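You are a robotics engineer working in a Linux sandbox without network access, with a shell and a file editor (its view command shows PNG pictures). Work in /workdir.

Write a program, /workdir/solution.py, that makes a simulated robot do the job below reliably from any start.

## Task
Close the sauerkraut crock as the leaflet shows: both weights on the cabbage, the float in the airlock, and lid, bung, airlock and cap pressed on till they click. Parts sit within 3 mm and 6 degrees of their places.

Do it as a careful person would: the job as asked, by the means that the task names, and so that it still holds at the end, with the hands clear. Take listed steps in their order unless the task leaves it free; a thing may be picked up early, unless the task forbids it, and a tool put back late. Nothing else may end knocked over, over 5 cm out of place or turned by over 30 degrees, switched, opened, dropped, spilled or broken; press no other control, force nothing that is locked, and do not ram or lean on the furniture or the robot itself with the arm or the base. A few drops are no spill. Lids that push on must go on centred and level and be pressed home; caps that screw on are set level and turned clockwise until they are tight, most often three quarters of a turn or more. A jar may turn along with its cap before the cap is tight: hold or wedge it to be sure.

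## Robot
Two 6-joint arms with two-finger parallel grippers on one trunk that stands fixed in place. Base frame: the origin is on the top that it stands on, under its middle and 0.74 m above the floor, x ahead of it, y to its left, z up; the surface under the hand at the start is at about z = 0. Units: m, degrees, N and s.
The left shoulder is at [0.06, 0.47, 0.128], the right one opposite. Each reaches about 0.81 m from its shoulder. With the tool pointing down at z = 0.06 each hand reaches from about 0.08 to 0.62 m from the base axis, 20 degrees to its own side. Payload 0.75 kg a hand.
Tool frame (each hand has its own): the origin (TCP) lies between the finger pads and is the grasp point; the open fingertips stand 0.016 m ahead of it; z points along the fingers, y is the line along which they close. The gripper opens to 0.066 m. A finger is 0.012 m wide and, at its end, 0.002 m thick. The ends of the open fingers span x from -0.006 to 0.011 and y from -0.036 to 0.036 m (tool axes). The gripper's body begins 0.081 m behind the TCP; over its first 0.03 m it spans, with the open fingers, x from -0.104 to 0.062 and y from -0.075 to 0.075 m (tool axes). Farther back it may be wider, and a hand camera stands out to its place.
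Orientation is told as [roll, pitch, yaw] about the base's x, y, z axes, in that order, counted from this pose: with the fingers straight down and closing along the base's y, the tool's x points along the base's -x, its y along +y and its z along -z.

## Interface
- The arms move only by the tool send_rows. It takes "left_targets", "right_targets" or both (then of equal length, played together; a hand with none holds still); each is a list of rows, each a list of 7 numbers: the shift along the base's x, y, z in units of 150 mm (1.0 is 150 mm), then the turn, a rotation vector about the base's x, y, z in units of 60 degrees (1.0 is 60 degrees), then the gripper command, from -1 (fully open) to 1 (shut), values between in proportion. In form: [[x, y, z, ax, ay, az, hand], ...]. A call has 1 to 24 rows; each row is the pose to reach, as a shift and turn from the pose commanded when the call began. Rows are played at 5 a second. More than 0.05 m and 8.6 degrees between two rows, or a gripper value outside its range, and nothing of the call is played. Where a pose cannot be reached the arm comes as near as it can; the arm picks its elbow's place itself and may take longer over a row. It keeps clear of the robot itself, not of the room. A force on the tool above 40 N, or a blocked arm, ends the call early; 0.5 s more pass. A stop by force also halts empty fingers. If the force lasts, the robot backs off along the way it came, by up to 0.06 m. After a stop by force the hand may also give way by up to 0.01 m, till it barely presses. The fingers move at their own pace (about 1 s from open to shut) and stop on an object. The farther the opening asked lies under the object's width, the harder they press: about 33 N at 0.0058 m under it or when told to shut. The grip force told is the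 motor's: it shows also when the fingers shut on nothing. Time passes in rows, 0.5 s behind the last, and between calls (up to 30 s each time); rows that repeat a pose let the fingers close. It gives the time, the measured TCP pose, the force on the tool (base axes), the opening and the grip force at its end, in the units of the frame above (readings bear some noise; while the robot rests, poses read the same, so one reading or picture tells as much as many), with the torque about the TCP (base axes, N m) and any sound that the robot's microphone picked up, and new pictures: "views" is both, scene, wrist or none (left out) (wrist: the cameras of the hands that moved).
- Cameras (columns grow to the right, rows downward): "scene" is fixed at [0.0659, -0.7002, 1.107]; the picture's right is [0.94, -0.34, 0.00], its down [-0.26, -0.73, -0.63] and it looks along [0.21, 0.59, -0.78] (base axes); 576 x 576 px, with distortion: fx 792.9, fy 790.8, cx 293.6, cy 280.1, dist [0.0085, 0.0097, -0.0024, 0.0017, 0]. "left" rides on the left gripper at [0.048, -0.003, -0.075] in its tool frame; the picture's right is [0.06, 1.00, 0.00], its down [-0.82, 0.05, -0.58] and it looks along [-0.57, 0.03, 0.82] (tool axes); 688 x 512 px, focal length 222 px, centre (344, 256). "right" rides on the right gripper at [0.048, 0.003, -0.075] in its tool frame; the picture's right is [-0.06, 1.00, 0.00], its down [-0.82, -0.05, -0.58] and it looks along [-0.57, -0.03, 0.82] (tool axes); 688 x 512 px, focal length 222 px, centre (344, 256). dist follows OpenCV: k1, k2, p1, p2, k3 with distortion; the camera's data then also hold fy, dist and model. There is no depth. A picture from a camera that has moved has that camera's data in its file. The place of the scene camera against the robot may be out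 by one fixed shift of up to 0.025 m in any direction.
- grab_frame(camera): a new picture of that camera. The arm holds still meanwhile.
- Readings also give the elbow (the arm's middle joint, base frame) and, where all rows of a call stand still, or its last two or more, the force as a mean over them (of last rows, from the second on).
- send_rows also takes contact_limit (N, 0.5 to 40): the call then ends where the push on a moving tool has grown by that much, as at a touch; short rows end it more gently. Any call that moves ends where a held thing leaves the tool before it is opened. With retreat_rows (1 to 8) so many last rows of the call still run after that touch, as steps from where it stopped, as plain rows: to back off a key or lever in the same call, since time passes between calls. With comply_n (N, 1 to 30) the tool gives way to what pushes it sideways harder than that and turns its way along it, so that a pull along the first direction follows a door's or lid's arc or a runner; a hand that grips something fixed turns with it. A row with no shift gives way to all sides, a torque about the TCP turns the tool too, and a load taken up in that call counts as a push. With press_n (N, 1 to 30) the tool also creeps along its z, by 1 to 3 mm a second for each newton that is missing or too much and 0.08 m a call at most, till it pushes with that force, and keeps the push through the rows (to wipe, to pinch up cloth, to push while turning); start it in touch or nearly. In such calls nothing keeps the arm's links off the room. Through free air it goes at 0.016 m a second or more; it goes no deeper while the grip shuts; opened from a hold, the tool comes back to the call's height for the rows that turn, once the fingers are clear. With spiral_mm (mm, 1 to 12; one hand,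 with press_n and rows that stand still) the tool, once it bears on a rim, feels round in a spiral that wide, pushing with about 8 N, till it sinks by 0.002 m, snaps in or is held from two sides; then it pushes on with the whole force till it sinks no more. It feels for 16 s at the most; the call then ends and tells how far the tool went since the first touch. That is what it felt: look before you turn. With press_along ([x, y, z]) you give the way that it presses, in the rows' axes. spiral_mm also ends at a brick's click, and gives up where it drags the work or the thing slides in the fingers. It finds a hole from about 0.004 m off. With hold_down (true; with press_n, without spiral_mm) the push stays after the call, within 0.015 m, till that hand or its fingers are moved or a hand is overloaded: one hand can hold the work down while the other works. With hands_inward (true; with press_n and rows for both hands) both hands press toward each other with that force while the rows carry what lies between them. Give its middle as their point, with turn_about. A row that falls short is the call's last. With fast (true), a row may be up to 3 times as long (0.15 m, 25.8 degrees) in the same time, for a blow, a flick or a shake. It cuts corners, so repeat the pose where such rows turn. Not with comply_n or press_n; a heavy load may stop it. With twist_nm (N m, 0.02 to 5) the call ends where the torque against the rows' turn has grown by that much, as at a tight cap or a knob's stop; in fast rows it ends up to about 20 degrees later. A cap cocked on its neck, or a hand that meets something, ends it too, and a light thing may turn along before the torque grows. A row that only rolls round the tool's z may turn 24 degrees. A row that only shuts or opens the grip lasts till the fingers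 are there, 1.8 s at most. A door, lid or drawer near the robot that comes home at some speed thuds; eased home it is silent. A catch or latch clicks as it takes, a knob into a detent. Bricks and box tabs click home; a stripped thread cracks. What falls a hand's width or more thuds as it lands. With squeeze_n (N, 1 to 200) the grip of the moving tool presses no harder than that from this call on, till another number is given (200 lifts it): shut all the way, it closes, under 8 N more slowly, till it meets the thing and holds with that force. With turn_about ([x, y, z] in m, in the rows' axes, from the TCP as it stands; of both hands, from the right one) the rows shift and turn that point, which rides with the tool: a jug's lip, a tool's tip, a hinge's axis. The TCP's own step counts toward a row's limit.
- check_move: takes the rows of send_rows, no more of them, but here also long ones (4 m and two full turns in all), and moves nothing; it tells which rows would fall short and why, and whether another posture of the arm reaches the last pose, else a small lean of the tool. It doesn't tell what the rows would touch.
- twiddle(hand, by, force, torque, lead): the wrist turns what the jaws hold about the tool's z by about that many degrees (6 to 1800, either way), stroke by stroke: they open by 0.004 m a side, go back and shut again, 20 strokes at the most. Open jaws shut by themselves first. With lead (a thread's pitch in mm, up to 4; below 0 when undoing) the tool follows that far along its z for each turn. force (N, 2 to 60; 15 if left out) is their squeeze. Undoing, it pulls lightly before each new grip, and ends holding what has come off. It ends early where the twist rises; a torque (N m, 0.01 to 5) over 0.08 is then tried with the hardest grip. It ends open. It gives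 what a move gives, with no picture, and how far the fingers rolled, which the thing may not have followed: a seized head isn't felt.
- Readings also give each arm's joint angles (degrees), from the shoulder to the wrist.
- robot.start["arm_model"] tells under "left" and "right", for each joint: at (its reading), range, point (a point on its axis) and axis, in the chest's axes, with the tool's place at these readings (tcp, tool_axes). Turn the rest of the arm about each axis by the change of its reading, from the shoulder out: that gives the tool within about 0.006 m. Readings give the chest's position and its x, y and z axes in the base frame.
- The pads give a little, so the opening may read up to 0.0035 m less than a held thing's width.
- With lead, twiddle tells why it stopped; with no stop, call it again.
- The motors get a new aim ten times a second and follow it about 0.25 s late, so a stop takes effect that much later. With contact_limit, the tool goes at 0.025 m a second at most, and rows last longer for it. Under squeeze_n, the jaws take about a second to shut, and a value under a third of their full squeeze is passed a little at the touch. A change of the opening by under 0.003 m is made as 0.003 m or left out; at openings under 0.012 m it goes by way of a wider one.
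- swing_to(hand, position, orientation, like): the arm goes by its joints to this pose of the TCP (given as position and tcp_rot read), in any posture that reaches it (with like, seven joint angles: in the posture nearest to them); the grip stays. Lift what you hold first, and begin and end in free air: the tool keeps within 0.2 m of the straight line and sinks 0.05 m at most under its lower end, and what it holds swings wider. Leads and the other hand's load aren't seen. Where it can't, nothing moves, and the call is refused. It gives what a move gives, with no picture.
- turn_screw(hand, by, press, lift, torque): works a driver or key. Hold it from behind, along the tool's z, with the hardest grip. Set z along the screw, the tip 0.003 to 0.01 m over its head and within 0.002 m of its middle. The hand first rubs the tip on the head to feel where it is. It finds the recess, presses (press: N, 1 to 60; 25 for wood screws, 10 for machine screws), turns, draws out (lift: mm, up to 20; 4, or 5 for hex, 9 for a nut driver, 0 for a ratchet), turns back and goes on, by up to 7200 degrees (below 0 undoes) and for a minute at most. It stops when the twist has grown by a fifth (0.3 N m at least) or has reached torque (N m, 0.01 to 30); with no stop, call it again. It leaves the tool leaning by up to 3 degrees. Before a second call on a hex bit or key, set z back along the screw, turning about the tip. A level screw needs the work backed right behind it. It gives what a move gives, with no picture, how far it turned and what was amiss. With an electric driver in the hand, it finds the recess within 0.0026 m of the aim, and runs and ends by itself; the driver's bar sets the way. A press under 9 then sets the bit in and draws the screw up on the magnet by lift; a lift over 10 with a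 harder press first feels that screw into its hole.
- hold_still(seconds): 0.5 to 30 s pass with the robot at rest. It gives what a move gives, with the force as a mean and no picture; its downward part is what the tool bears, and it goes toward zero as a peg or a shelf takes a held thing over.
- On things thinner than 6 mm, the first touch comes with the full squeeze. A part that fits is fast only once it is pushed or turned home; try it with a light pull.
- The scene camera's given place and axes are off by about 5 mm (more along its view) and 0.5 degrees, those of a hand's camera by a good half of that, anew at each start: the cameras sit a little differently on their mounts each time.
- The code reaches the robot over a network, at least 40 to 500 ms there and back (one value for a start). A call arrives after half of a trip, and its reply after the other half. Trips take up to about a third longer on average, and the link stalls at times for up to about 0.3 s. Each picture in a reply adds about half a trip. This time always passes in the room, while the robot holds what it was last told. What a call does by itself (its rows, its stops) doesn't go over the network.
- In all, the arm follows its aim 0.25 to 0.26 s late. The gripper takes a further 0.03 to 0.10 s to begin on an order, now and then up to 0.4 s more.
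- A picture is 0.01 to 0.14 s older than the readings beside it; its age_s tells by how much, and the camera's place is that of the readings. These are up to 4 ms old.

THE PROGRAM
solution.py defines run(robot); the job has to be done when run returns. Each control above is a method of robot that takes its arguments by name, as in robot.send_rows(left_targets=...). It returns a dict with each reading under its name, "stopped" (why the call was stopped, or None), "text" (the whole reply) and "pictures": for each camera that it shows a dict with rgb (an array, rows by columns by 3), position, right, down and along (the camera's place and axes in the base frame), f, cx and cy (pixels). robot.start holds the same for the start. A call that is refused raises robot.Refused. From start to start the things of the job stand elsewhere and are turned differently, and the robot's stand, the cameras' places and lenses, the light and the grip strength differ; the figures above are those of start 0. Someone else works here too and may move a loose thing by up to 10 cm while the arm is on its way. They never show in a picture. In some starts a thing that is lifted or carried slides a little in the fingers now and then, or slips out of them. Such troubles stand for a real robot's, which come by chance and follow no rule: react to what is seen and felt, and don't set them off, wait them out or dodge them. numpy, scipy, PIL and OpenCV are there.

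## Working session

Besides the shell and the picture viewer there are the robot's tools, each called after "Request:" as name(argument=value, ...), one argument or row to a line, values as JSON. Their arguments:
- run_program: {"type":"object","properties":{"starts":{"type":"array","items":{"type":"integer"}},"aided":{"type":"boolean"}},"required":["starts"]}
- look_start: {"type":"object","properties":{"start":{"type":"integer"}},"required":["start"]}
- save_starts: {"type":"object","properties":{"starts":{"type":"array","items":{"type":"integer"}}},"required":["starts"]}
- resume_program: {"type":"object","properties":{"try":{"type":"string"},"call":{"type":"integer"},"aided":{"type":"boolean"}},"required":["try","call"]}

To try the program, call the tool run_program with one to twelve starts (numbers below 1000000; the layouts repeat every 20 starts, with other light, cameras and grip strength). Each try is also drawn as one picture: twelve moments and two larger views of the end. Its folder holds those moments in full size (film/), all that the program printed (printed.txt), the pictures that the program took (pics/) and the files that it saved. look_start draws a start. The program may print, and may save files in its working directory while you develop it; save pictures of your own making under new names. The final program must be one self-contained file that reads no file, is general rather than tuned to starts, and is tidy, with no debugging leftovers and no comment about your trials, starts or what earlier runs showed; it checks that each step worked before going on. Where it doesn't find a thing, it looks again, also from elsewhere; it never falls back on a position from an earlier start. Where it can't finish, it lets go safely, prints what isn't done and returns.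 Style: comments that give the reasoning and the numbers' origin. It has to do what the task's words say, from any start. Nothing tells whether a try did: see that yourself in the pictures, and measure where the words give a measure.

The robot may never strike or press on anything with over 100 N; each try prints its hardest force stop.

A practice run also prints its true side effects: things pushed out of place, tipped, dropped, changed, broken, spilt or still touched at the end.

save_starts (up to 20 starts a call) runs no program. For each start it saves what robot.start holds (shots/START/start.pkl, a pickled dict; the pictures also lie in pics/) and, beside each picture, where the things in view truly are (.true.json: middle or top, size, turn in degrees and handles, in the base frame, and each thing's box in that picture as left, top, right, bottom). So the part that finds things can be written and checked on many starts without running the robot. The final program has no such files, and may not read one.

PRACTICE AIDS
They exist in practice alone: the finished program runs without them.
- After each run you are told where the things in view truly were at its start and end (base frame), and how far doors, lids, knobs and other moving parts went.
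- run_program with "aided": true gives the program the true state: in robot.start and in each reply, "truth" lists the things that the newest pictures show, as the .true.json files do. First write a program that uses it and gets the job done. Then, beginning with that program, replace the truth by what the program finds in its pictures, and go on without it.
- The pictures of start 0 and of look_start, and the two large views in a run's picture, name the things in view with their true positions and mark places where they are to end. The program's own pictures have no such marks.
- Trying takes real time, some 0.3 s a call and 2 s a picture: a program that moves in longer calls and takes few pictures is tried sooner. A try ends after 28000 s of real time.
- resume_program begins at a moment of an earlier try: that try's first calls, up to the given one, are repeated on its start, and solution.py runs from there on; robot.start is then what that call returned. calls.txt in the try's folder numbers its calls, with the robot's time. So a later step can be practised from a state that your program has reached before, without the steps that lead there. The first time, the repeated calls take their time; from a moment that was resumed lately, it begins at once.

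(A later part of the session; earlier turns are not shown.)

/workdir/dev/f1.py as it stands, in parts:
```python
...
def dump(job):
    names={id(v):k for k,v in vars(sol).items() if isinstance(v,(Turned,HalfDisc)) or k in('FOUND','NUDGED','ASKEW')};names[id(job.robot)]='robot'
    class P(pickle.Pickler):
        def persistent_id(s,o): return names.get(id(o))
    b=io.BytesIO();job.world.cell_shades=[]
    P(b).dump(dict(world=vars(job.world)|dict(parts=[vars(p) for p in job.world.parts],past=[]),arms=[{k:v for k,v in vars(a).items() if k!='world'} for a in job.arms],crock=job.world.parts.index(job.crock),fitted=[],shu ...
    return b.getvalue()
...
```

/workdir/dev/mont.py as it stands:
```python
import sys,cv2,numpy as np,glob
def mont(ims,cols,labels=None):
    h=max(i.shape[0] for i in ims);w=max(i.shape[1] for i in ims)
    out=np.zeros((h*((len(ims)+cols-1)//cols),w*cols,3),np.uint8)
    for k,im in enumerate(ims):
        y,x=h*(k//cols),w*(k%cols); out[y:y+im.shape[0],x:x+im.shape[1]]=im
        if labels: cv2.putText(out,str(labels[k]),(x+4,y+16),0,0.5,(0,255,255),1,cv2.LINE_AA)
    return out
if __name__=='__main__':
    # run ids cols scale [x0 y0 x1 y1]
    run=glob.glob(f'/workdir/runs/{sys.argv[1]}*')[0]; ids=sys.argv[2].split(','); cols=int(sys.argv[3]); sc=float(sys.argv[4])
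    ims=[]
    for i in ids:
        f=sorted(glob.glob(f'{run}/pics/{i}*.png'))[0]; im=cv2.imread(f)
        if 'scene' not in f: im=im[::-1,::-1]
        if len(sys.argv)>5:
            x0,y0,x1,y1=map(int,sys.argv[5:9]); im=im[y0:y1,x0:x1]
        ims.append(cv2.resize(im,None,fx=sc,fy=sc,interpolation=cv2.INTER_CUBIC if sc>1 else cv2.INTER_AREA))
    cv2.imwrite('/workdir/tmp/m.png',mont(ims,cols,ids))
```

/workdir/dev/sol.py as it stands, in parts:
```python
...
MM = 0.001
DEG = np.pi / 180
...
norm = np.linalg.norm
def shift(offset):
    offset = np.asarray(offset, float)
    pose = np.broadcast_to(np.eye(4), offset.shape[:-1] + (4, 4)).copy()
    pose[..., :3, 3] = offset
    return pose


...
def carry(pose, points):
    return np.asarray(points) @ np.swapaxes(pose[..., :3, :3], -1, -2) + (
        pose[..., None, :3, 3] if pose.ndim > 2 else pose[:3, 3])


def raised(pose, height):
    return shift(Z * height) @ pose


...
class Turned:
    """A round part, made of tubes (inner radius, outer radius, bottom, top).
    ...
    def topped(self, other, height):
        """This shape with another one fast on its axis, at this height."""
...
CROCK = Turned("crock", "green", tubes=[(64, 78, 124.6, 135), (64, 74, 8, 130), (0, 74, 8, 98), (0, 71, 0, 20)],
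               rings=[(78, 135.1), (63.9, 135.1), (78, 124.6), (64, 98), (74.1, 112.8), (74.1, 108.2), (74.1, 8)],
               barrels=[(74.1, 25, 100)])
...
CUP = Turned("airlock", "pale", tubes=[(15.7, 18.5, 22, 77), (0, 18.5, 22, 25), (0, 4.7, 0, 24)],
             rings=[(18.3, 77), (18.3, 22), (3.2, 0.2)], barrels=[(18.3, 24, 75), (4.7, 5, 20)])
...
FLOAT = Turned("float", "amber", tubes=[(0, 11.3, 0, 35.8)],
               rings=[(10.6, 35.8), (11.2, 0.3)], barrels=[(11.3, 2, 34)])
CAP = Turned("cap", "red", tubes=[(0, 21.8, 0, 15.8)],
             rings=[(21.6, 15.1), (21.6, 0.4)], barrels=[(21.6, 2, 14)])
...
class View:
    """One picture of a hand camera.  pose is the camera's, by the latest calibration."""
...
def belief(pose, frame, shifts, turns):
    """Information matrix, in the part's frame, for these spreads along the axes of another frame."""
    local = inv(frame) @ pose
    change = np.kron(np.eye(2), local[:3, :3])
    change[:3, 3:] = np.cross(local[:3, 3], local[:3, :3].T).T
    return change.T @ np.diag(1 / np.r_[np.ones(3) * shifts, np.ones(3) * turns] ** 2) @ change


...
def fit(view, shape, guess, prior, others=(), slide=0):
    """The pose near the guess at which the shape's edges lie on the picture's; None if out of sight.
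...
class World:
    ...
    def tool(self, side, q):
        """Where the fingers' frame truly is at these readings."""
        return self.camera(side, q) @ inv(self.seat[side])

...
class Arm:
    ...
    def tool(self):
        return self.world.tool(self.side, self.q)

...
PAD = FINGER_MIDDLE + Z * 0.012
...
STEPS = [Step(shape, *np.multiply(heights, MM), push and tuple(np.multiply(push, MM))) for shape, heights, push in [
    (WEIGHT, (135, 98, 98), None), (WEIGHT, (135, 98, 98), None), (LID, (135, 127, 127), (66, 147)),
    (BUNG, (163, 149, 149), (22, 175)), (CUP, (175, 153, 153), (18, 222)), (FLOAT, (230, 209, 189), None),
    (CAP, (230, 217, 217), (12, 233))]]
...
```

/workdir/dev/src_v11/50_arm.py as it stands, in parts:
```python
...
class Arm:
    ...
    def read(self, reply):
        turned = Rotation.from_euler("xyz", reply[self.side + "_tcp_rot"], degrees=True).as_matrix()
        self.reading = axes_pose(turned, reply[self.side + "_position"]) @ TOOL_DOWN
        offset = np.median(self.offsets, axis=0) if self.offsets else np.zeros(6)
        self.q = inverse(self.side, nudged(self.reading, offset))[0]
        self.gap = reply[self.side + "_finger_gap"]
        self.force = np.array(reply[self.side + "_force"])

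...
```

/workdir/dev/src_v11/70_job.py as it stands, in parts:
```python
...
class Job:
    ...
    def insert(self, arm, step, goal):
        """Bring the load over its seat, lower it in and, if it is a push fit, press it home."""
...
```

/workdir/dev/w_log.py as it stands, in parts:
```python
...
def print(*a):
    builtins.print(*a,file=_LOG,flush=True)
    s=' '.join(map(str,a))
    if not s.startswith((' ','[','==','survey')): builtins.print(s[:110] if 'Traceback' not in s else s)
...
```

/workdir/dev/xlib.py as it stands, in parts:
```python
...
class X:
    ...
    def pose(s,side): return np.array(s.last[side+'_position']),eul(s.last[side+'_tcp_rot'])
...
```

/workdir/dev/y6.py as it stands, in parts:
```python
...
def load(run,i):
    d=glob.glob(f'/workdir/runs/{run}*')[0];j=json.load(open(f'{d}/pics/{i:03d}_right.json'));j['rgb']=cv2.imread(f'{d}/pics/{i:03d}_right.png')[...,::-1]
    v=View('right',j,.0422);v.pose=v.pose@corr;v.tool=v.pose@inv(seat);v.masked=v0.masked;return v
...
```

```bash
cd /workdir/dev; cat src/40_world.py
```

```text
# ---------------------------------------------------------------------------
# What is known of the room.  The readings are off by degrees, mostly through
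# fixed zero errors of the joints, so these errors and the parts' places are
# solved for together, from all sightings at once.
# ---------------------------------------------------------------------------
# Spreads of an arm's unknowns: six joint zeros, the camera's seat, the shoulder's place.
ARM_SPREAD = np.r_[np.array([0.6, 0.6, 0.6, 3, 3, 3]) * DEG, [1.5 * MM] * 3, [0.4 * DEG] * 3, [2 * MM] * 3]
UNKNOWNS = {"left": np.arange(15), "right": np.arange(15, 30)}
# What that model leaves unexplained in a sighting.
SIGHTING_FLOOR = np.diag(np.repeat([0.3 * MM, 0.1 * DEG], 3) ** 2)
# Pixels by which blur moves a whole outline in or out, so that the part seems nearer or farther.
BLUR = 0.3
# How far a part may be from where it was found or put: (shifts, turns) along the base's axes.
FOUND = ((0.03, 0.03, 0.3 * MM), (0.2 * DEG, 0.2 * DEG, 20 * DEG))
NUDGED = ((4 * MM, 4 * MM, 0.3 * MM), (0.2 * DEG, 0.2 * DEG, 5 * DEG))
ASKEW = ((4 * MM, 4 * MM, 6 * MM), (6 * DEG, 6 * DEG, 6 * DEG))
# Share of a model's edge points that have to lie on edges of the picture.
GOOD_SUPPORT = 0.6
CELL = 0.01
TABLE = np.moveaxis(np.mgrid[-0.1:0.9:CELL, -0.75:0.75:CELL, 0:1], 0, -1)[:, :, 0]
# The arms' stands reach this far to the sides; beyond them there may be a wall.
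SIDE_ROOM = 0.585
LEVELS = np.arange(CELL / 2, 0.4, CELL)
JAR_HEIGHT = 0.17  # of the tallest glass on the table
# How much the table's shades vary with its grain and the light.
SHADE_SPREAD = np.array([0.03, 0.05, 0.4])


def convincing(result):
    return result is not None and result.seen > 12 and result.support > GOOD_SUPPORT


class Part:
    """A thing of the job, with the sightings of it since it last moved."""

    def __init__(self, shape, pose, spread):
        self.shape = shape
        self.restart(pose, spread)

    def restart(self, pose, spread):
        self.pose = self.anchor = pose
        self.level = spread is not ASKEW  # whether it is known to lie flat
        self.prior = belief(pose, shift(self.middle), *spread)
        self.sightings = []

    @property
    def middle(self):
        return carry(self.pose, self.shape.middle)


class World:
    def __init__(self):
        self.parts = []
        self.past = []  # earlier places of parts, whose sightings still calibrate the arms
        self.errors = np.zeros(30)
        self.covariance = np.diag(np.tile(ARM_SPREAD, 2) ** 2)
        self.seat = dict(CAMERA_MOUNT)  # each camera against its own fingers
        self.seat_support = dict.fromkeys(SIDES, 0.0)
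        self.tints = {side: [] for side in SIDES}
        self.cell_shades = {}  # for each view that went into the map
        self.bare = np.zeros(TABLE.shape[:2], bool)
        self.room = np.ones(self.bare.shape + LEVELS.shape)
        self.walls = -SIDE_ROOM, SIDE_ROOM

    def flange(self, side, q):
        errors = self.errors[UNKNOWNS[side]]
        return shift(errors[12:]) @ forward(side, q + errors[:6])

    def camera(self, side, q):
        return self.flange(side, q) @ from_twist(self.errors[UNKNOWNS[side]][6:12]) @ self.seat[side]

    def tool(self, side, q):
        """Where the fingers' frame truly is at these readings."""
        return self.camera(side, q) @ inv(self.seat[side])

    def joints(self, side, tool):
        """The readings at which the fingers' frame is at these poses, and the arm's span there."""
        errors = self.errors[UNKNOWNS[side]]
        q, span = inverse(side, shift(-errors[12:]) @ tool @ inv(from_twist(errors[6:12])), FULL_REACH - 0.02)
        return q - errors[:6], span

    def balls(self, side, q, gap):
        return arm_balls(side, q + self.errors[UNKNOWNS[side]][:6], gap)

    def levers(self, side, q, pose):
        """How each of the arm's unknowns moves what it sees at this pose, in that pose's axes."""
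        point, flange = pose[..., :3, 3], self.flange(side, q)
        axes = flange[..., :3, :3]
        swung = np.cross(axes, (point - flange[..., :3, 3])[..., None], axis=-2)
        joints = jacobian(side, q + self.errors[UNKNOWNS[side]][:6], point)
        shifts = np.concatenate([joints[..., :3, :], axes, swung, np.eye(3) + 0 * axes], -1)
        turns = np.concatenate([joints[..., 3:, :], 0 * axes, axes, 0 * axes], -1)
        back = np.swapaxes(pose[..., :3, :3], -1, -2)
        return np.concatenate([back @ shifts, back @ turns], -2)

    def solve(self):
        """Least squares over all sightings, with less and less weight on those that disagree."""
        parts = self.parts + self.past
        own = 30 + np.arange(6 * len(parts)).reshape(-1, 6)
        for tolerance in (1e5, 1e3, 100, 25, 25):
            normal = np.zeros((30 + own.size,) * 2)
            gradient = np.r_[self.errors / np.tile(ARM_SPREAD, 2) ** 2, np.zeros(own.size)]
            normal[:30, :30] = np.diag(np.tile(ARM_SPREAD, 2) ** -2)
            for part, index in zip(parts, own):
                normal[np.ix_(index, index)] = part.prior
                gradient[index] = part.prior @ to_twist(inv(part.anchor) @ part.pose)
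            for side in SIDES:
                records = [(index, part.pose, *sighting[1:]) for part, index in zip(parts, own)
                           for sighting in part.sightings if sighting[0] == side]
                if not records:
                    continue
                index, pose, q, seen, weight = map(np.array, zip(*records))
                miss = to_twist(inv(pose) @ self.camera(side, q) @ seen)
                weight = weight / (1 + np.einsum("ni,nij,nj->n", miss, weight, miss) / tolerance)[:, None, None]
                rows = np.zeros((len(miss), 6, len(gradient)))
                rows[:, :, UNKNOWNS[side]] = self.levers(side, q, pose)
                rows[np.arange(len(miss))[:, None], np.arange(6), index] = -1
                weighted = (weight @ rows).reshape(-1, len(gradient))
                normal += rows.reshape(weighted.shape).T @ weighted
                gradient += weighted.T @ miss.ravel()
            self.covariance = inv(normal)
            step = -self.covariance @ gradient
            self.errors += step[:30]
            for part, index in zip(parts, own):
                part.pose = part.pose @ from_twist(step[index])

    def calibrated(self, side):
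        """Whether enough sightings agree: a whole look round tells the forearm's roll to about 0.03 degrees."""
        roll = UNKNOWNS[side][3]
        return np.sqrt(self.covariance[roll, roll]) < 0.08 * DEG

    def doubt(self, side, q, part):
        """Covariance of where the part should appear to this camera, in the part's axes."""
        index = np.r_[UNKNOWNS[side], 30 + 6 * self.parts.index(part) + np.arange(6)]
        rows = np.c_[self.levers(side, q, part.pose), -np.eye(6)]
        return rows @ self.covariance[np.ix_(index, index)] @ rows.T

    def add(self, part):
        self.parts.append(part)
        self.solve()
        return part

    def remove(self, part):
        """The part is in a hand now, or gone."""
        if len(part.sightings) > 1:
            self.past.append(copy.copy(part))
        self.parts.remove(part)
        self.solve()

    def move(self, part, pose, spread):
        self.remove(part)
        part.restart(pose, spread)
        self.add(part)

    def record(self, view, part, result):
        seen = inv(view.pose) @ result.unbiased
        ray = part.shape.middle - inv(seen)[:3, 3]
        farther = np.r_[ray * BLUR * norm(ray) / (view.focal * part.shape.radius), 0, 0, 0]
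        floor = SIGHTING_FLOOR + np.outer(farther, farther)
        weight = np.linalg.solve(np.eye(6) + result.information @ floor, result.information)
        part.sightings.append((view.side, view.q, seen, weight))

    def aim(self, view):
        view.pose, view.tool = self.camera(view.side, view.q), self.tool(view.side, view.q)
        if self.tints[view.side]:
            view.tint = np.median(self.tints[view.side], axis=0)

    def find_fingers(self, view):
        """Seat the camera against the open fingers; it may be off by up to 9 mm, most along its view."""
        self.aim(view)
        guesses = view.pose @ inv(CAMERA_MOUNT[view.side]) @ shift(
            np.array(list(itertools.product((-4, 0, 4), (-4, 0, 4), (-7, -2, 2, 7)))) * MM)
        results = [fit(view, Fingers(view.gap), guess, belief(guess, guess, 4 * MM, 0.3 * DEG), None, slide=8)
                   for guess in guesses]
        best = max(filter(None, results), key=lambda result: result.support, default=None)
        if best and best.support > max(0.8, self.seat_support[view.side]):
            self.seat[view.side], self.seat_support[view.side] = inv(best.pose) @ view.pose, best.support
        self.aim(view)

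    def learn_tint(self, view):
        """The table's colour: the commonest one in the space that the arms work in."""
        pixels, depth = view.project(TABLE[20:65, 25:125].reshape(-1, 3))
        pixels = pixels[(depth > 0) & ~view.sample(view.masked, pixels, True)]
        shades = view.shades()[0][tuple(np.rint(pixels).astype(int).T[::-1])]
        if len(shades) > 300:
            tint = np.median(shades, axis=0)
            for _ in range(4):
                tint = np.average(shades, 0, np.exp(-norm((shades - tint) / SHADE_SPREAD, axis=1) ** 2) + 1e-9)
            self.tints[view.side].append(tint)

    def things(self, view, but=None):
        """All that may hide a part in this view, as (shape, pose)."""
        return [(part.shape, part.pose) for part in self.parts if part is not but] + view.carried

    def track(self, view, part, spread=None):
        """Fit a part where it is believed to be, or within a further spread of that; None if it isn't there."""
        doubt = self.doubt(view.side, view.q, part) + 6 * SIGHTING_FLOOR
        if spread:
            doubt += inv(belief(part.pose, shift(part.middle), *spread))
        slide = 2.5 * np.sqrt(np.linalg.eigvalsh(doubt[:3, :3])[-1]) * view.focal / norm(part.middle - view.pose[:3, 3])
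        others = self.things(view, but=part)
        near = fit(view, part.shape, part.pose, inv(doubt), others, 3)
        far = fit(view, part.shape, part.pose, inv(doubt), others, min(slide, 25)) if slide > 5 else None
        # A shadow's border can pass for an edge, so a fit farther off has to be clearly better.
        if convincing(far) and not (convincing(near) and near.support > far.support - 0.05):
            return far
        return near if convincing(near) else None

    def update(self, view, parts):
        """Record those of the parts that show where they are believed to be, and return their fits."""
        results = {part: self.track(view, part) for part in parts}
        for part, result in results.items():
            if result:
                self.record(view, part, result)
        self.solve()
        self.aim(view)
        return results

    def check_stem(self, views, part):
        """But for its stem a lying airlock looks the same either way round.  Returns whether it had to be turned."""
        turned = end_for_end(part.pose, BARREL)
        wrong = sum(stem_evidence(view, turned) - stem_evidence(view, part.pose) for view in views) > 3
        if wrong:
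            part.restart(turned, NUDGED)
            self.solve()
        return wrong

    def discover(self, views, shape, rests, askew=False):
        """Places where these views show such a part, other than the known ones; the best attested first.

        Each is a list of (merit, view, Fit), again the best first."""
        finds = []
        for view in views:
            self.aim(view)
            tilt = np.sqrt(np.trace(self.covariance[np.ix_(*[UNKNOWNS[view.side][3:5]] * 2)]))
            slack = (0.012, 12 * DEG) if askew else (2 * MM + 0.2 * tilt, 0.5 * DEG + tilt)
            results = detect(view, shape, rests, self.things(view), slack)
            finds += [(merit, view, result) for merit, result in results]
        places = []
        for find in sorted(finds, key=lambda each: -each[0]):
            middle = carry(find[2].pose, shape.middle)
            if self.room_at(middle * [1, 1, 0]) < -shape.radius - CELL:
                continue  # a picture on the leaflet, say
            if middle[2] > CABBAGE and any(norm((part.middle - middle)[:2]) > CROCK.radius
                                           for part in self.parts if part.shape.name == CROCK.name):
                continue  # only the crock could hold it up so high
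            if any(part.shape.distance(carry(inv(part.pose), middle)) < -3 * MM
                   or (part.shape is shape and norm(part.middle - middle) < 0.025) for part in self.parts):
                continue
            for place in places:
                if norm(carry(place[0][2].pose, shape.middle) - middle) < 0.02 + 0.4 * shape.radius:
                    place.append(find)
                    break
            else:
                places.append([find])
        # A merit of 2 is a perfect match; look-alikes get about 1.3.
        return sorted(places, key=lambda place: -sum(max(merit - 1.3, 0.01) ** 2 for merit, _, _ in place))

    def map_table(self, views):
        """Work out the room over the table, from how often each of its cells shows the table's colour."""
        for view in views:
            self.aim(view)
            pixels = view.project(TABLE)[0]
            self.cell_shades[view] = view.sample(cv2.blur(view.shades()[0], (3, 3)), pixels, 0) - view.tint
        # The parts are left out of the earlier pictures too: one that is found late mustn't stay an obstacle.
        for view, shades in self.cell_shades.items():
            pixels, depth = view.project(TABLE)
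            covered = view.masked.copy()
            for shape, pose in self.things(view):
                covered |= view.silhouette(shape.pieces, pose)
            covered = cv2.dilate(covered.astype(np.uint8), np.ones((9, 9))) > 0
            shades[(depth < 0.05) | view.sample(covered, pixels, True)] = np.nan
        shades = np.ma.masked_invalid(list(self.cell_shades.values()))
        low, high = np.array(COLOURS["table"]).T
        share = ((shades > low) & (shades < high)).all(-1).mean(0).filled(np.nan)
        # Clear glass makes the table behind it a little greener and darker.
        red, green, light = np.moveaxis(np.ma.median(shades, axis=0).filled(0), -1, 0)
        glass = ndimage.binary_opening((green - red > 0.045) & (light < -0.2), np.ones((3, 3)))
        self.bare = (share > 0.3) & ~glass
        self.find_walls(shades)
        taken = ndimage.binary_opening((share <= 0.3) | glass, np.ones((2, 2)))
        patches = ndimage.label(taken)[0]
        # A tall thing hides much table behind it, so a small patch is a low thing (3 cm).
        # A large one is shaped like the leaflet: it rises 2 in 1 from the front, and its sides are nearly upright.
        large = taken & (np.bincount(patches.ravel())[patches] > 100)
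        large = ndimage.minimum_filter(ndimage.maximum_filter(large, 5), 5)
        heights = 0.03 * (taken | large) + ndimage.distance_transform_edt(large, sampling=(2 * CELL, 14 * CELL))
        heights = np.maximum(heights, JAR_HEIGHT * glass)
        solid = LEVELS < heights[..., None]
        if solid.any():
            outside, inside = (ndimage.distance_transform_edt(each) - 0.5 for each in (~solid, solid))
            self.room = np.where(solid, -inside, outside) * CELL

    def find_walls(self, shades):
        """A wall may have the table's colour, so one is assumed at each of the table's side edges.

        Such an edge shows as a step in the shades that all views agree on, all along the table."""
        steps = np.ma.median((shades[:, 30:65, 2:] - shades[:, 30:65, :-2]) / SHADE_SPREAD, axis=(0, 1))
        steps, places = norm(steps.filled(0), axis=1), TABLE[0, 1:-1, 1]
        edges = [out * places[np.argmax(steps * (out * places > SIDE_ROOM - 0.03))] for out in (-1, 1)]
        self.walls = np.maximum(edges, SIDE_ROOM) * [-1, 1]

    def room_at(self, points):
        """How far points are from the things that are no parts of the job."""
        index = np.moveaxis((points - TABLE[0, 0] - Z * LEVELS[0]) / CELL, -1, 0)
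        room = ndimage.map_coordinates(self.room, index.reshape(3, -1), order=1, mode="nearest")
        return room.reshape(index.shape[1:])
```

```bash
cd /workdir/runs/055_start527; grep -n "grab_frame" calls.txt | tail -16; ls pics/*.png | tail -16; cat ../../dev/y13.py
```

```text
223:223 380.0 s grab_frame
243:243 406.4 s grab_frame
248:248 424.4 s grab_frame
250:250 426.0 s grab_frame
256:256 434.5 s grab_frame
258:258 437.1 s grab_frame
261:261 444.8 s grab_frame
267:267 451.4 s grab_frame
280:280 469.4 s grab_frame
284:284 479.9 s grab_frame
286:286 481.5 s grab_frame
295:295 493.5 s grab_frame
297:297 496.0 s grab_frame
300:300 502.4 s grab_frame
307:307 510.0 s grab_frame
330:330 540.1 s grab_frame
pics/258_right.png
pics/279_right.png
pics/285_left.png
pics/287_left.png
pics/294_left.png
pics/296_left.png
pics/299_left.png
pics/305_left.png
pics/319_left.png
pics/324_right.png
pics/326_right.png
pics/335_right.png
pics/337_right.png
pics/340_right.png
pics/348_right.png
pics/372_right.png
import sys,glob,json,cv2,numpy as np
from mont import mont
from sol import *
C=eval(sys.argv[2])
ims=[[],[],[]];labs=[[],[],[]]
for s,c in C.items():
    rows=[]
    for f in sorted(glob.glob(f'/workdir/runs/{sys.argv[1]}_start{s}/pics/*.png')):
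        if 'scene' in f: continue
        j=json.load(open(f[:-4]+'.json'));im=cv2.imread(f);j['rgb']=im[...,::-1];side=f[:-4].split('_')[-1]
        v=View(side,j,.066);t=v.read_tool[:3,3]
        if norm(t[:2]-c)<.045: rows.append((int(f.split('/')[-1][:3]),round(t[2]*1e3),v,im))
    rows=[r for r in rows if r[0]>45]
    for k,(i,z,R) in enumerate([(5,.118,.085),(17,.22,.04),(20,.22,.05)]):
        n,_,v,im=rows[i];p,d=v.project(np.array([[*c,z]]));r=v.focal*R/d[0]
        M=np.array([[-130/r,0,130+130/r*p[0,0]],[0,-130/r,130+130/r*p[0,1]]])
        ims[k].append(cv2.warpAffine(im,M,(260,260),flags=cv2.INTER_CUBIC));labs[k].append(f'{s}:{n}')
cv2.imwrite('/workdir/tmp/m.png',mont(ims[0],4,labs[0]));cv2.imwrite('/workdir/tmp/m2.png',mont(ims[1]+ims[2],6,labs[1]+labs[2]))
```

```bash
cd /workdir/dev; cat > /workdir/tmp/v527.py <<'E'
import sys;sys.path.insert(0,'/workdir/dev')
import glob,json,cv2,numpy as np
from mont import mont
ims=[];labs=[]
for n in ('296_left','299_left','305_left','319_left'):
    im=cv2.imread(f'/workdir/runs/055_start527/pics/{n}.png')
    ims.append(cv2.resize(im[150:400,219:469],None,fx=2,fy=2,interpolation=cv2.INTER_CUBIC));labs.append(n)
cv2.imwrite('/workdir/tmp/m.png',mont(ims,2,labs))
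E
python /workdir/tmp/v527.py; sed -n 262,282p ../runs/055_start527/calls.txt
```

```text
262 446.6 s send_rows
263 447.8 s send_rows
264 448.9 s send_rows
265 450.1 s send_rows
266 451.3 s send_rows
267 451.4 s grab_frame
268 453.2 s send_rows
269 454.4 s send_rows
270 455.6 s send_rows
271 456.7 s send_rows
272 457.9 s send_rows
273 459.1 s send_rows
274 460.3 s send_rows
275 461.5 s send_rows
276 462.7 s send_rows
277 464.7 s send_rows
278 466.7 s send_rows
279 469.3 s send_rows
280 469.4 s grab_frame
281 471.4 s send_rows
282 476.2 s send_rows
```

View /workdir/tmp/m.png

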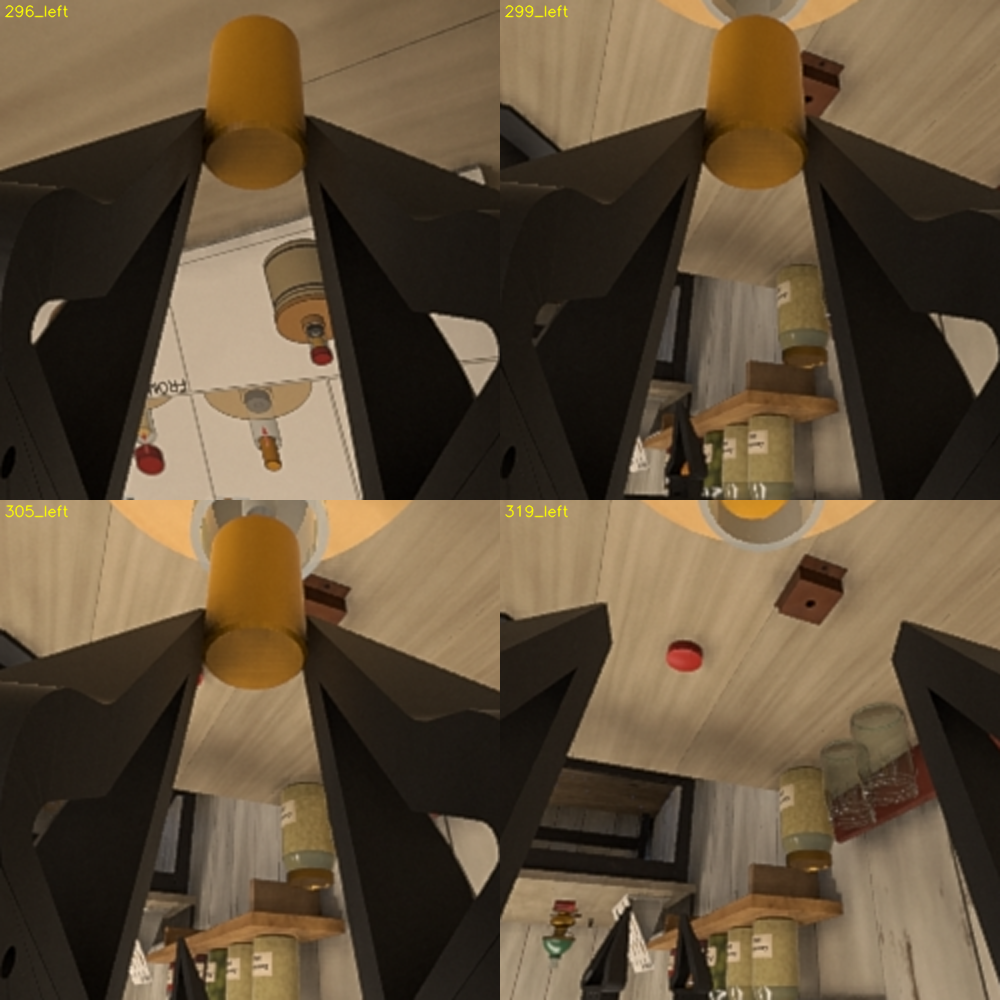

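```bash
cd /workdir; cp solution.py dev/final_v11.py; cat > solution.py <<'E'
def run(robot):
    r = robot.grab_frame(camera="left")
    for t in r["truth"]:
        if "airlock" in t["name"] or "sauer" in t["name"]:
            print({k: t[k] for k in t if k in ("name", "centre", "tilt", "yaw")})
    print(r["left_position"], r["left_tcp_rot"], r["left_finger_gap"], r["left_force"])
E
```

```text
(no output)
```

Request:
resume_program(
  try="055_start527",
  call=267,
  aided=true,
)

```text
start 527: the program crashed; ended at 452 s after 1 calls; force stops 0; side effects: kraut bell is still touched; picture: runs/056_start527/film.png
truly, at the start (base frame, m): sauerkraut crock middle [0.25, -0.009, 0.068], turned 88.0 degrees; crock weight middle [0.091, 0.176, 0.016], turned 110.0 degrees; crock weight middle [0.247, 0.158, 0.016], turned -89.0 degrees; airlock float middle [0.313, 0.348, 0.018], turned 78.0 degrees; crock lid middle [0.127, -0.258, 0.018], turned 152.0 degrees; rubber bung middle [0.404, 0.103, 0.013], turned -37.0 degrees; airlock cup middle [0.49, -0.147, 0.019], turned 9.0 degrees; airlock cap middle [0.3, -0.357, 0.008], turned 121.0 degrees; leaflet middle [0.565, 0.197, 0.133], turned -86.0 degrees; mason jar middle [0.6, -0.39, 0.063], turned -99.0 degrees
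truly, at the end (base frame, m): sauerkraut crock middle [0.25, -0.009, 0.068], turned 88.0 degrees; airlock float middle [0.249, -0.01, 0.255], turned 36.0 degrees; crock lid middle [0.25, -0.009, 0.145], turned 155.0 degrees; rubber bung middle [0.25, -0.009, 0.162], turned -57.0 degrees; airlock cup middle [0.25, -0.009, 0.192], turned -132.0 degrees; airlock cap middle [0.3, -0.357, 0.008], turned 121.0 degrees; mason jar middle [0.6, -0.39, 0.063], turned -99.0 degrees; mason jar middle [0.612, -0.5, 0.063], turned -88.0 degrees; canning jar middle [0.6, -0.62, 0.083], turned -77.0 degrees; leaflet middle [0.565, 0.197, 0.133], turned -86.0 degrees
{'name': 'sauerkraut crock', 'centre': [0.25, -0.009, 0.068], 'yaw': 88.0, 'tilt': 0}
{'name': 'airlock float', 'centre': [0.249, -0.01, 0.255], 'yaw': 36.0, 'tilt': 0}
{'name': 'airlock cup', 'centre': [0.25, -0.009, 0.192], 'yaw': -132.0, 'tilt': 0}
{'name': 'airlock cap', 'centre': [0.3, -0.357, 0.008], 'yaw': 121.0, 'tilt': 0}
Traceback (most recent call last):
  File "solution.py", line 6, in run
    print(r["left_position"], r["left_tcp_rot"], r["left_finger_gap"], r["left_force"])
          ~^^^^^^^^^^^^^^^^^
KeyError: 'left_position'
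```

Request:
resume_program(
  try="055_start527",
  call=276,
  aided=true,
)

```text
start 527: the program crashed; ended at 463 s after 1 calls; force stops 0; side effects: kraut bell is still touched; picture: runs/057_start527/film.png
truly, at the start (base frame, m): sauerkraut crock middle [0.25, -0.009, 0.068], turned 88.0 degrees; crock weight middle [0.091, 0.176, 0.016], turned 110.0 degrees; crock weight middle [0.247, 0.158, 0.016], turned -89.0 degrees; airlock float middle [0.313, 0.348, 0.018], turned 78.0 degrees; crock lid middle [0.127, -0.258, 0.018], turned 152.0 degrees; rubber bung middle [0.404, 0.103, 0.013], turned -37.0 degrees; airlock cup middle [0.49, -0.147, 0.019], turned 9.0 degrees; airlock cap middle [0.3, -0.357, 0.008], turned 121.0 degrees; leaflet middle [0.565, 0.197, 0.133], turned -86.0 degrees; mason jar middle [0.6, -0.39, 0.063], turned -99.0 degrees
truly, at the end (base frame, m): sauerkraut crock middle [0.25, -0.009, 0.068], turned 88.0 degrees; airlock float middle [0.249, -0.01, 0.227], turned 36.0 degrees; crock lid middle [0.25, -0.009, 0.145], turned 155.0 degrees; rubber bung middle [0.25, -0.009, 0.162], turned -57.0 degrees; airlock cup middle [0.25, -0.009, 0.192], turned -132.0 degrees; airlock cap middle [0.3, -0.357, 0.008], turned 121.0 degrees; mason jar middle [0.6, -0.39, 0.063], turned -99.0 degrees; mason jar middle [0.612, -0.5, 0.063], turned -88.0 degrees; canning jar middle [0.6, -0.62, 0.083], turned -77.0 degrees; leaflet middle [0.565, 0.197, 0.133], turned -86.0 degrees
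{'name': 'sauerkraut crock', 'centre': [0.25, -0.009, 0.068], 'yaw': 88.0, 'tilt': 0}
{'name': 'airlock float', 'centre': [0.249, -0.01, 0.227], 'yaw': 36.0, 'tilt': 0}
{'name': 'airlock cup', 'centre': [0.25, -0.009, 0.192], 'yaw': -132.0, 'tilt': 0}
{'name': 'airlock cap', 'centre': [0.3, -0.357, 0.008], 'yaw': 121.0, 'tilt': 0}
Traceback (most recent call last):
  File "solution.py", line 6, in run
    print(r["left_position"], r["left_tcp_rot"], r["left_finger_gap"], r["left_force"])
          ~^^^^^^^^^^^^^^^^^
KeyError: 'left_position'
```

Request:
resume_program(
  try="055_start527",
  call=280,
  aided=true,
)

```text
start 527: the program crashed; ended at 470 s after 1 calls; force stops 0; side effects: none; picture: runs/058_start527/film.png
truly, at the start (base frame, m): sauerkraut crock middle [0.25, -0.009, 0.068], turned 88.0 degrees; crock weight middle [0.091, 0.176, 0.016], turned 110.0 degrees; crock weight middle [0.247, 0.158, 0.016], turned -89.0 degrees; airlock float middle [0.313, 0.348, 0.018], turned 78.0 degrees; crock lid middle [0.127, -0.258, 0.018], turned 152.0 degrees; rubber bung middle [0.404, 0.103, 0.013], turned -37.0 degrees; airlock cup middle [0.49, -0.147, 0.019], turned 9.0 degrees; airlock cap middle [0.3, -0.357, 0.008], turned 121.0 degrees; leaflet middle [0.565, 0.197, 0.133], turned -86.0 degrees; mason jar middle [0.6, -0.39, 0.063], turned -99.0 degrees
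truly, at the end (base frame, m): sauerkraut crock middle [0.25, -0.009, 0.068], turned 88.0 degrees; airlock float middle [0.248, -0.01, 0.207], turned 36.0 degrees; crock lid middle [0.25, -0.009, 0.145], turned 155.0 degrees; rubber bung middle [0.25, -0.009, 0.162], turned -57.0 degrees; airlock cup middle [0.25, -0.009, 0.192], turned -132.0 degrees; airlock cap middle [0.3, -0.357, 0.008], turned 121.0 degrees; mason jar middle [0.6, -0.39, 0.063], turned -99.0 degrees; mason jar middle [0.612, -0.5, 0.063], turned -88.0 degrees; canning jar middle [0.6, -0.62, 0.083], turned -77.0 degrees; leaflet middle [0.565, 0.197, 0.133], turned -86.0 degrees
{'name': 'sauerkraut crock', 'centre': [0.25, -0.009, 0.068], 'yaw': 88.0, 'tilt': 0}
{'name': 'airlock float', 'centre': [0.248, -0.01, 0.207], 'yaw': 36.0, 'tilt': 0}
{'name': 'airlock cup', 'centre': [0.25, -0.009, 0.192], 'yaw': -132.0, 'tilt': 0}
{'name': 'airlock cap', 'centre': [0.3, -0.357, 0.008], 'yaw': 121.0, 'tilt': 0}
Traceback (most recent call last):
  File "solution.py", line 6, in run
    print(r["left_position"], r["left_tcp_rot"], r["left_finger_gap"], r["left_force"])
          ~^^^^^^^^^^^^^^^^^
KeyError: 'left_position'
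```

```bash
cd /workdir; cp dev/final_v11.py solution.py; cd dev; cat > y15.py <<'E'
# dataset of hover pictures (before the release) and pictures after it, with truth
import glob,re,sys,numpy as np,pickle,os,cv2
out=[]
for f in sorted(sum([glob.glob(f'/workdir/runs/{p}*/detail.txt') for p in sys.argv[1:]],[])):
    t=open(f).read()
    if not os.path.exists(f[:-10]+'states.pkl') or not os.path.exists(f[:-10]+'log.pkl') or 'sits float True' not in t: continue
    L=pickle.load(open(f[:-10]+'log.pkl','rb'));S=pickle.load(open(f[:-10]+'states.pkl','rb'))
    for name in ('float','cap','airlock','bung'):
        blks=[b for b in t.split('== ') if b.startswith('insert '+name)]
        if not blks: continue
        blk=blks[-1];looks=[int(x) for x in re.findall(r'\[(\d+)\] t\d+ look',blk)]
        if 'Setback' in blk or len(looks)<3: continue
        def rec(i):
            keys=[k for k in S if k[0]==i]
            if not keys: return None
            return dict(st=S[keys[0]],pic=L[i][2]['pictures'][keys[0][1]],tr={x['name']:x for x in L[i][2].get('truth') or []})
        low=[l for l in blk.split('\n') if l.startswith('   lower')]
        out.append(dict(run=f.split('/')[3],name=name,high=rec(looks[0]),hover=rec(looks[1]),after=rec(looks[2]) if len(looks)==3 else None,blk=blk))
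pickle.dump(out,open('/workdir/tmp/hov.pkl','wb'));print(len(out))
E
python y15.py 024 025 026 028 029 030 031 032 033 034 036 051 052 053; grep -A14 "== insert float" ../runs/053_start*/detail.txt | cut -d/ -f4- | cut -c1-260 | head -32
```

```text
534
detail.txt:== insert float at 208.9 q [-73.  11.  72.  -2.  81.  -5.] lean 15
detail.txt-[276] t475 look l gap 22.4 | crock err[-4.2  1.2 -0.5] tilt 0.2/0 sup 0.9 | held float err[-3.1  2.8  0.9] tilt 0.3/0 sup 0.91 slid [ 0.1 -0.  -0.2]mm [-0.1  0.1  0. ]deg
detail.txt-   lower 0.2 from [-1.6 -1.  32. ] via [-1.5  1.3 26.1] [-0.4  0.9 16.2] [-0.3  0.7  8. ] [-0.1  0.4  2.1] [-0.3 -0.   0.2] ang [ 0.5 -0.3 -0.3] F[ 3.  -8.8  4.9]
detail.txt-[282] t482 look l gap 22.4 | crock err[-4.1  1.1 -0.3] tilt 0.3/0 sup 0.9 | held float err[-3.1  2.3  1.2] tilt 0.5/1 sup 0.88 slid [-0.  -0.1 -0.1]mm [-0.1  0.1 -0. ]deg
detail.txt-   lower -0.7 from [-1.1 -0.4  4.7] via [-1.2 -0.3  1.5] [0.9 0.5 0.9] [0.8 0.2 1. ] [0.1 0.  1. ] [ 0.1 -0.4  1.1] [ 0.2 -0.2 -0.7] ang [ 0.2 -0.6  0.1] F[ 1.7 -8.7  3.2]
detail.txt-   lower 1.5 from [ 0.2 -0.1 13.8] via [-0.3 -0.  11.1] [-0.6  0.5  5.5] [-0.1 -0.1  2.1] [0.4 0.8 1.5] [0.4 0.9 1.5] ang [0.  0.4 0.1] F[ 1.7 -5.3  3.9]
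detail.txt-   lower -0.8 from [ 0.4  1.  10.5] via [-0.2 -1.4  7.8] [-0.5  0.1 -0.8] ang [ 0.3  0.1 -0.2] F[ 2.8 -8.6  3.7]
detail.txt-[299] t503 look l gap 66.1 | float err[-2.3  0.9  0.1] tilt 0.1/0 sup 0.79
detail.txt-   sits float True [-0.6 -1.  -0.1]mm [ -0.1   0.  -50. ]deg
detail.txt-== take cap right  2.5 lean 23 at [ 524. -307.    9.] to [189.  21. 217.]
detail.txt-[303] t514 look r gap 65.7 | cap err[-3.3  1.2  0.8] tilt 0.2/0 sup 0.99
detail.txt-[305] t516 look r gap 65.7 | cap err[-3.3  1.3  0.9] tilt 0.3/0 sup 0.97
detail.txt-   lower 0.4 from [ 0.5 -0.9 30.1] via [-0.7  0.2 20.4] [ 0.5  0.6 12.2] [-0.5  0.9  4.2] [-0.3 -1.2  0.2] [0.1 0.  0.4] ang [-0.3  0.3 -0.2] F[1.5 0.  1.9]
detail.txt-[314] t528 look r gap 42.6 | held cap err[-4.2  1.1  2.6] tilt 0.1/0 sup 0.96 slid [ 0.1  0.  -0.1]mm [ 0.1 -0.  -0. ]deg
detail.txt-== insert cap at 217.3 q [75. 14. 73.  1. 69. -2.] lean 22
--
detail.txt:== insert float at 209.0 q [-72.  17.  66.  -1.  74.  10.] lean 23
detail.txt-[269] t547 look l gap 22.3 | crock err[ 0.2 -2.7 -0.5] tilt 0.2/0 sup 0.93 | held float err[-1.3 -3.3  0. ] tilt 0.1/1 sup 0.96 slid [ 0.  0. -0.]mm [-0.   0.1  0. ]deg
detail.txt-   lower 0.6 from [-1.   0.8 32.1] via [-0.9  1.2 25.2] [-0.4  0.4 16.3] [0.8 0.8 7. ] [0.3 0.2 3.7] [ 0.2 -0.4  0.6] ang [ 0.7 -0.3  0.2] F[ 3.3 -9.8  5.3]
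detail.txt-[275] t555 look l gap 22.3 | crock err[ 0.2 -2.7 -0.4] tilt 0.2/0 sup 0.94 | held float err[-1.3 -2.7 -0.4] tilt 0.8/0 sup 0.91 slid [-0.1 -0.   0. ]mm [-0.   0.1 -0. ]deg
detail.txt-   lower 0.4 from [ 0.2 -0.4  5.2] via [-0.5  0.3  1. ] [-0.6 -0.3  1. ] [-0.9 -0.3  0.2] [0.1 0.5 0.4] ang [ 0.1 -0.6 -0. ] F[ 3.8 -9.8  5.1]
detail.txt-   lower -3.2 from [ 0.1  0.5 14.9] via [ 0.2 -0.5  9.6] [-0.1  0.6  2.8] [0.5 0.3 1.4] [-0.5 -0.2  1.4] [-0.6 -0.3 -3.2] ang [ 0.3 -0.4 -0.1] F[  1.8 -10.1   3.4]
detail.txt-   lower -0.1 from [-0.6 -0.4  5.8] via [-0.6 -0.3  2.2] [-0.5 -0.3 -0.1] ang [ 0.4 -0.4 -0. ] F[ 2.4 -9.8  4.1]
detail.txt-[290] t580 look l gap 65.9 | float err[-0.3 -3.6 -0. ] tilt 0.1/0 sup 0.92
detail.txt-   sits float True [-1.2 -0.6 -0. ]mm [ -0.    0.1 -40. ]deg
detail.txt-== take cap right  3.1 lean 15 at [ 364. -254.    7.] to [214. -31. 217.]
detail.txt-[294] t592 look r gap 65.9 | cap err[-1.3 -2.9 -0.9] tilt 0.2/0 sup 0.99
detail.txt-[296] t594 look r gap 65.9 | cap err[-1.3 -2.9 -0.9] tilt 0.2/0 sup 0.97
detail.txt-   lower 0.3 from [-0.  -1.3 30.3] via [ 0.  -0.7 21.6] [ 0.1 -0.3 12.5] [-0.4 -0.1  2.9] [0.9 0.9 1.1] [-0.5 -0.4  0.3] ang [-0.3  0.4 -0.4] F[ 1.3 -0.9  2.2]
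detail.txt-[305] t609 look r gap 42.6 | held cap err[-1.1 -3.4 -1.5] tilt 0.2/0 sup 0.92 slid [ 0.1  0.1 -0.1]mm [ 0. -0.  0.]deg
detail.txt-== insert cap at 217.1 q [70. 10. 76.  2. 79.  4.] lean 15
--
```

```bash
cd /workdir/dev; cat > y16.py <<'E'
import pickle,sys
from sol import *
from multiprocessing import Pool
np.set_printoptions(precision=2,suppress=True,linewidth=200)
D=pickle.load(open('/workdir/tmp/hov.pkl','rb'))
NM=dict(float='airlock float',cap='airlock cap');SH=dict(float=FLOAT,cap=CAP)
FULL=CROCK
for s in STEPS[2:5]: FULL=FULL.topped(s.shape,s.seat)
def view(r):
    p=dict(r['pic']);p['rgb']=cv2.imdecode(p['rgb'],1)[...,::-1];st=r['st']
    v=View(st['side'],p,st['gap']);v.pose,v.tool=st['pose'],st['tool'];v.masked=np.unpackbits(st['masked']).reshape(v.masked.shape)>0
    crock=[t[1] for t in st['things'] if t[0].startswith('crock')][0]
    return v,crock
def axes(v): y=v.tool[:2,1]/norm(v.tool[:2,1]);a=np.array([y[1],-y[0]]);return np.array([y,a])
RIMS=Turned('rim','pale',tubes=[(15.7,18.5,22,77)],rings=[(18.3,77),(15.7,77)],barrels=[])
RIM1=Turned('rim','pale',tubes=[(15.7,18.5,22,77)],rings=[(18.3,77)],barrels=[])
def one(d):
    r=d['hover']
    if not r or NM[d['name']] not in r['tr'] or 'airlock cup' not in r['tr'] or not r['st']['carried']: return None
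    v,crock=view(r);sh=SH[d['name']];held=r['st']['carried'][0][1]
    true=(np.array(r['tr'][NM[d['name']]]['centre'])-r['tr']['airlock cup']['centre'])
    cup=raised(crock,0) @ shift(Z*.153);res={}
    def rel(h,c): return (carry(h,sh.middle)-carry(c,CUP.middle))
    res['now']=rel(held,cup)
    oth=[(sh,held)]
    f=fit(v,FULL,crock,belief(crock,crock,(3*MM,3*MM,.5*MM),.2*DEG),oth,3);c1=f.pose@shift(Z*.153) if f else cup
    res['crock']=rel(held,c1)
    cs={}
    for n,s in (('cup',CUP),('rims',RIMS),('rim1',RIM1)):
        f=fit(v,s,cup,belief(cup,cup@shift(Z*.077),(2*MM,2*MM,.5*MM),.2*DEG),oth,0);cs[n]=f.pose if f else cup
        res[n]=rel(held,cs[n])
    pad=v.tool@shift(PAD)
    f=fit(v,sh,held,belief(held,pad,(2*MM,2*MM,.5*MM),1*DEG),[],0);h=f.pose if f else held
    res['free']=rel(h,cup);res['free+rim1']=rel(h,cs['rim1']);res['free+rims']=rel(h,cs['rims'])
    A=axes(v)
    return {k:np.r_[A@(x-true)[:2],(x-true)[2]]*1e3 for k,x in res.items()}|dict(side=v.side)
if __name__=='__main__':
  for name in ('float','cap'):
    with Pool(8) as P: R=[x for x in P.map(one,[d for d in D if d['name']==name]) if x]
    print(name,len(R))
    for k in R[0]:
        if k=='side': continue
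        e=np.array([x[k] for x in R]);L=np.array([x['side']=='left' for x in R])
        print(f'{k:10s} mean',e.mean(0),'L',e[L].mean(0),'sd',e.std(0),'r pct',np.percentile(norm(e[:,:2],axis=1),[50,90,97,100]))
E
nproc; OMP_NUM_THREADS=1 python y16.py
```

```text
2
float 133
now        mean [0.23 0.06 0.54] L [0.24 0.08 0.55] sd [0.7  0.69 0.83] r pct [0.78 1.5  1.77 3.71]
crock      mean [0.17 0.07 0.3 ] L [0.17 0.08 0.32] sd [0.55 0.64 0.75] r pct [0.68 1.24 1.49 3.82]
cup        mean [ 0.17  0.37 -0.21] L [ 0.18  0.37 -0.17] sd [0.54 0.68 0.92] r pct [0.74 1.34 1.61 4.27]
rims       mean [ 0.16  0.27 -0.27] L [ 0.17  0.26 -0.24] sd [0.55 0.66 0.9 ] r pct [0.69 1.29 1.59 4.08]
rim1       mean [ 0.17  0.44 -0.42] L [ 0.18  0.43 -0.39] sd [0.54 0.66 0.98] r pct [0.81 1.45 1.72 3.71]
free       mean [ 0.23 -0.01  0.65] L [0.24 0.01 0.65] sd [0.68 0.66 0.7 ] r pct [0.73 1.47 1.71 3.52]
free+rim1  mean [ 0.17  0.37 -0.32] L [ 0.17  0.36 -0.29] sd [0.52 0.61 0.91] r pct [0.73 1.33 1.6  3.52]
free+rims  mean [ 0.16  0.2  -0.17] L [ 0.16  0.19 -0.14] sd [0.53 0.62 0.82] r pct [0.62 1.18 1.57 3.88]
cap 133
now        mean [ 0.1   0.26 -0.32] L [0.06 0.18 0.38] sd [0.64 0.76 0.93] r pct [0.7  1.56 1.86 4.39]
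crock      mean [ 0.05  0.29 -0.21] L [0.05 0.25 0.18] sd [0.43 0.79 0.85] r pct [0.62 1.33 1.94 4.54]
cup        mean [ 0.04  0.56 -0.55] L [ 0.06  0.43 -0.02] sd [0.41 0.79 0.86] r pct [0.74 1.51 2.26 4.82]
rims       mean [-0.01  0.4  -0.5 ] L [-0.01  0.17  0.25] sd [0.53 0.9  0.91] r pct [0.7  1.58 2.4  5.48]
rim1       mean [ 0.03  0.34 -0.41] L [0.01 0.13 0.32] sd [0.6  0.89 0.91] r pct [0.7  1.57 2.24 5.74]
free       mean [ 0.11 -0.02  0.06] L [0.05 0.06 0.59] sd [0.62 0.58 0.77] r pct [0.67 1.35 1.54 2.14]
free+rim1  mean [ 0.04  0.06 -0.03] L [-0.01  0.01  0.53] sd [0.58 0.67 0.75] r pct [0.65 1.37 1.79 3.5 ]
free+rims  mean [ 0.    0.12 -0.12] L [-0.02  0.05  0.46] sd [0.51 0.67 0.74] r pct [0.62 1.37 1.6  3.24]
```

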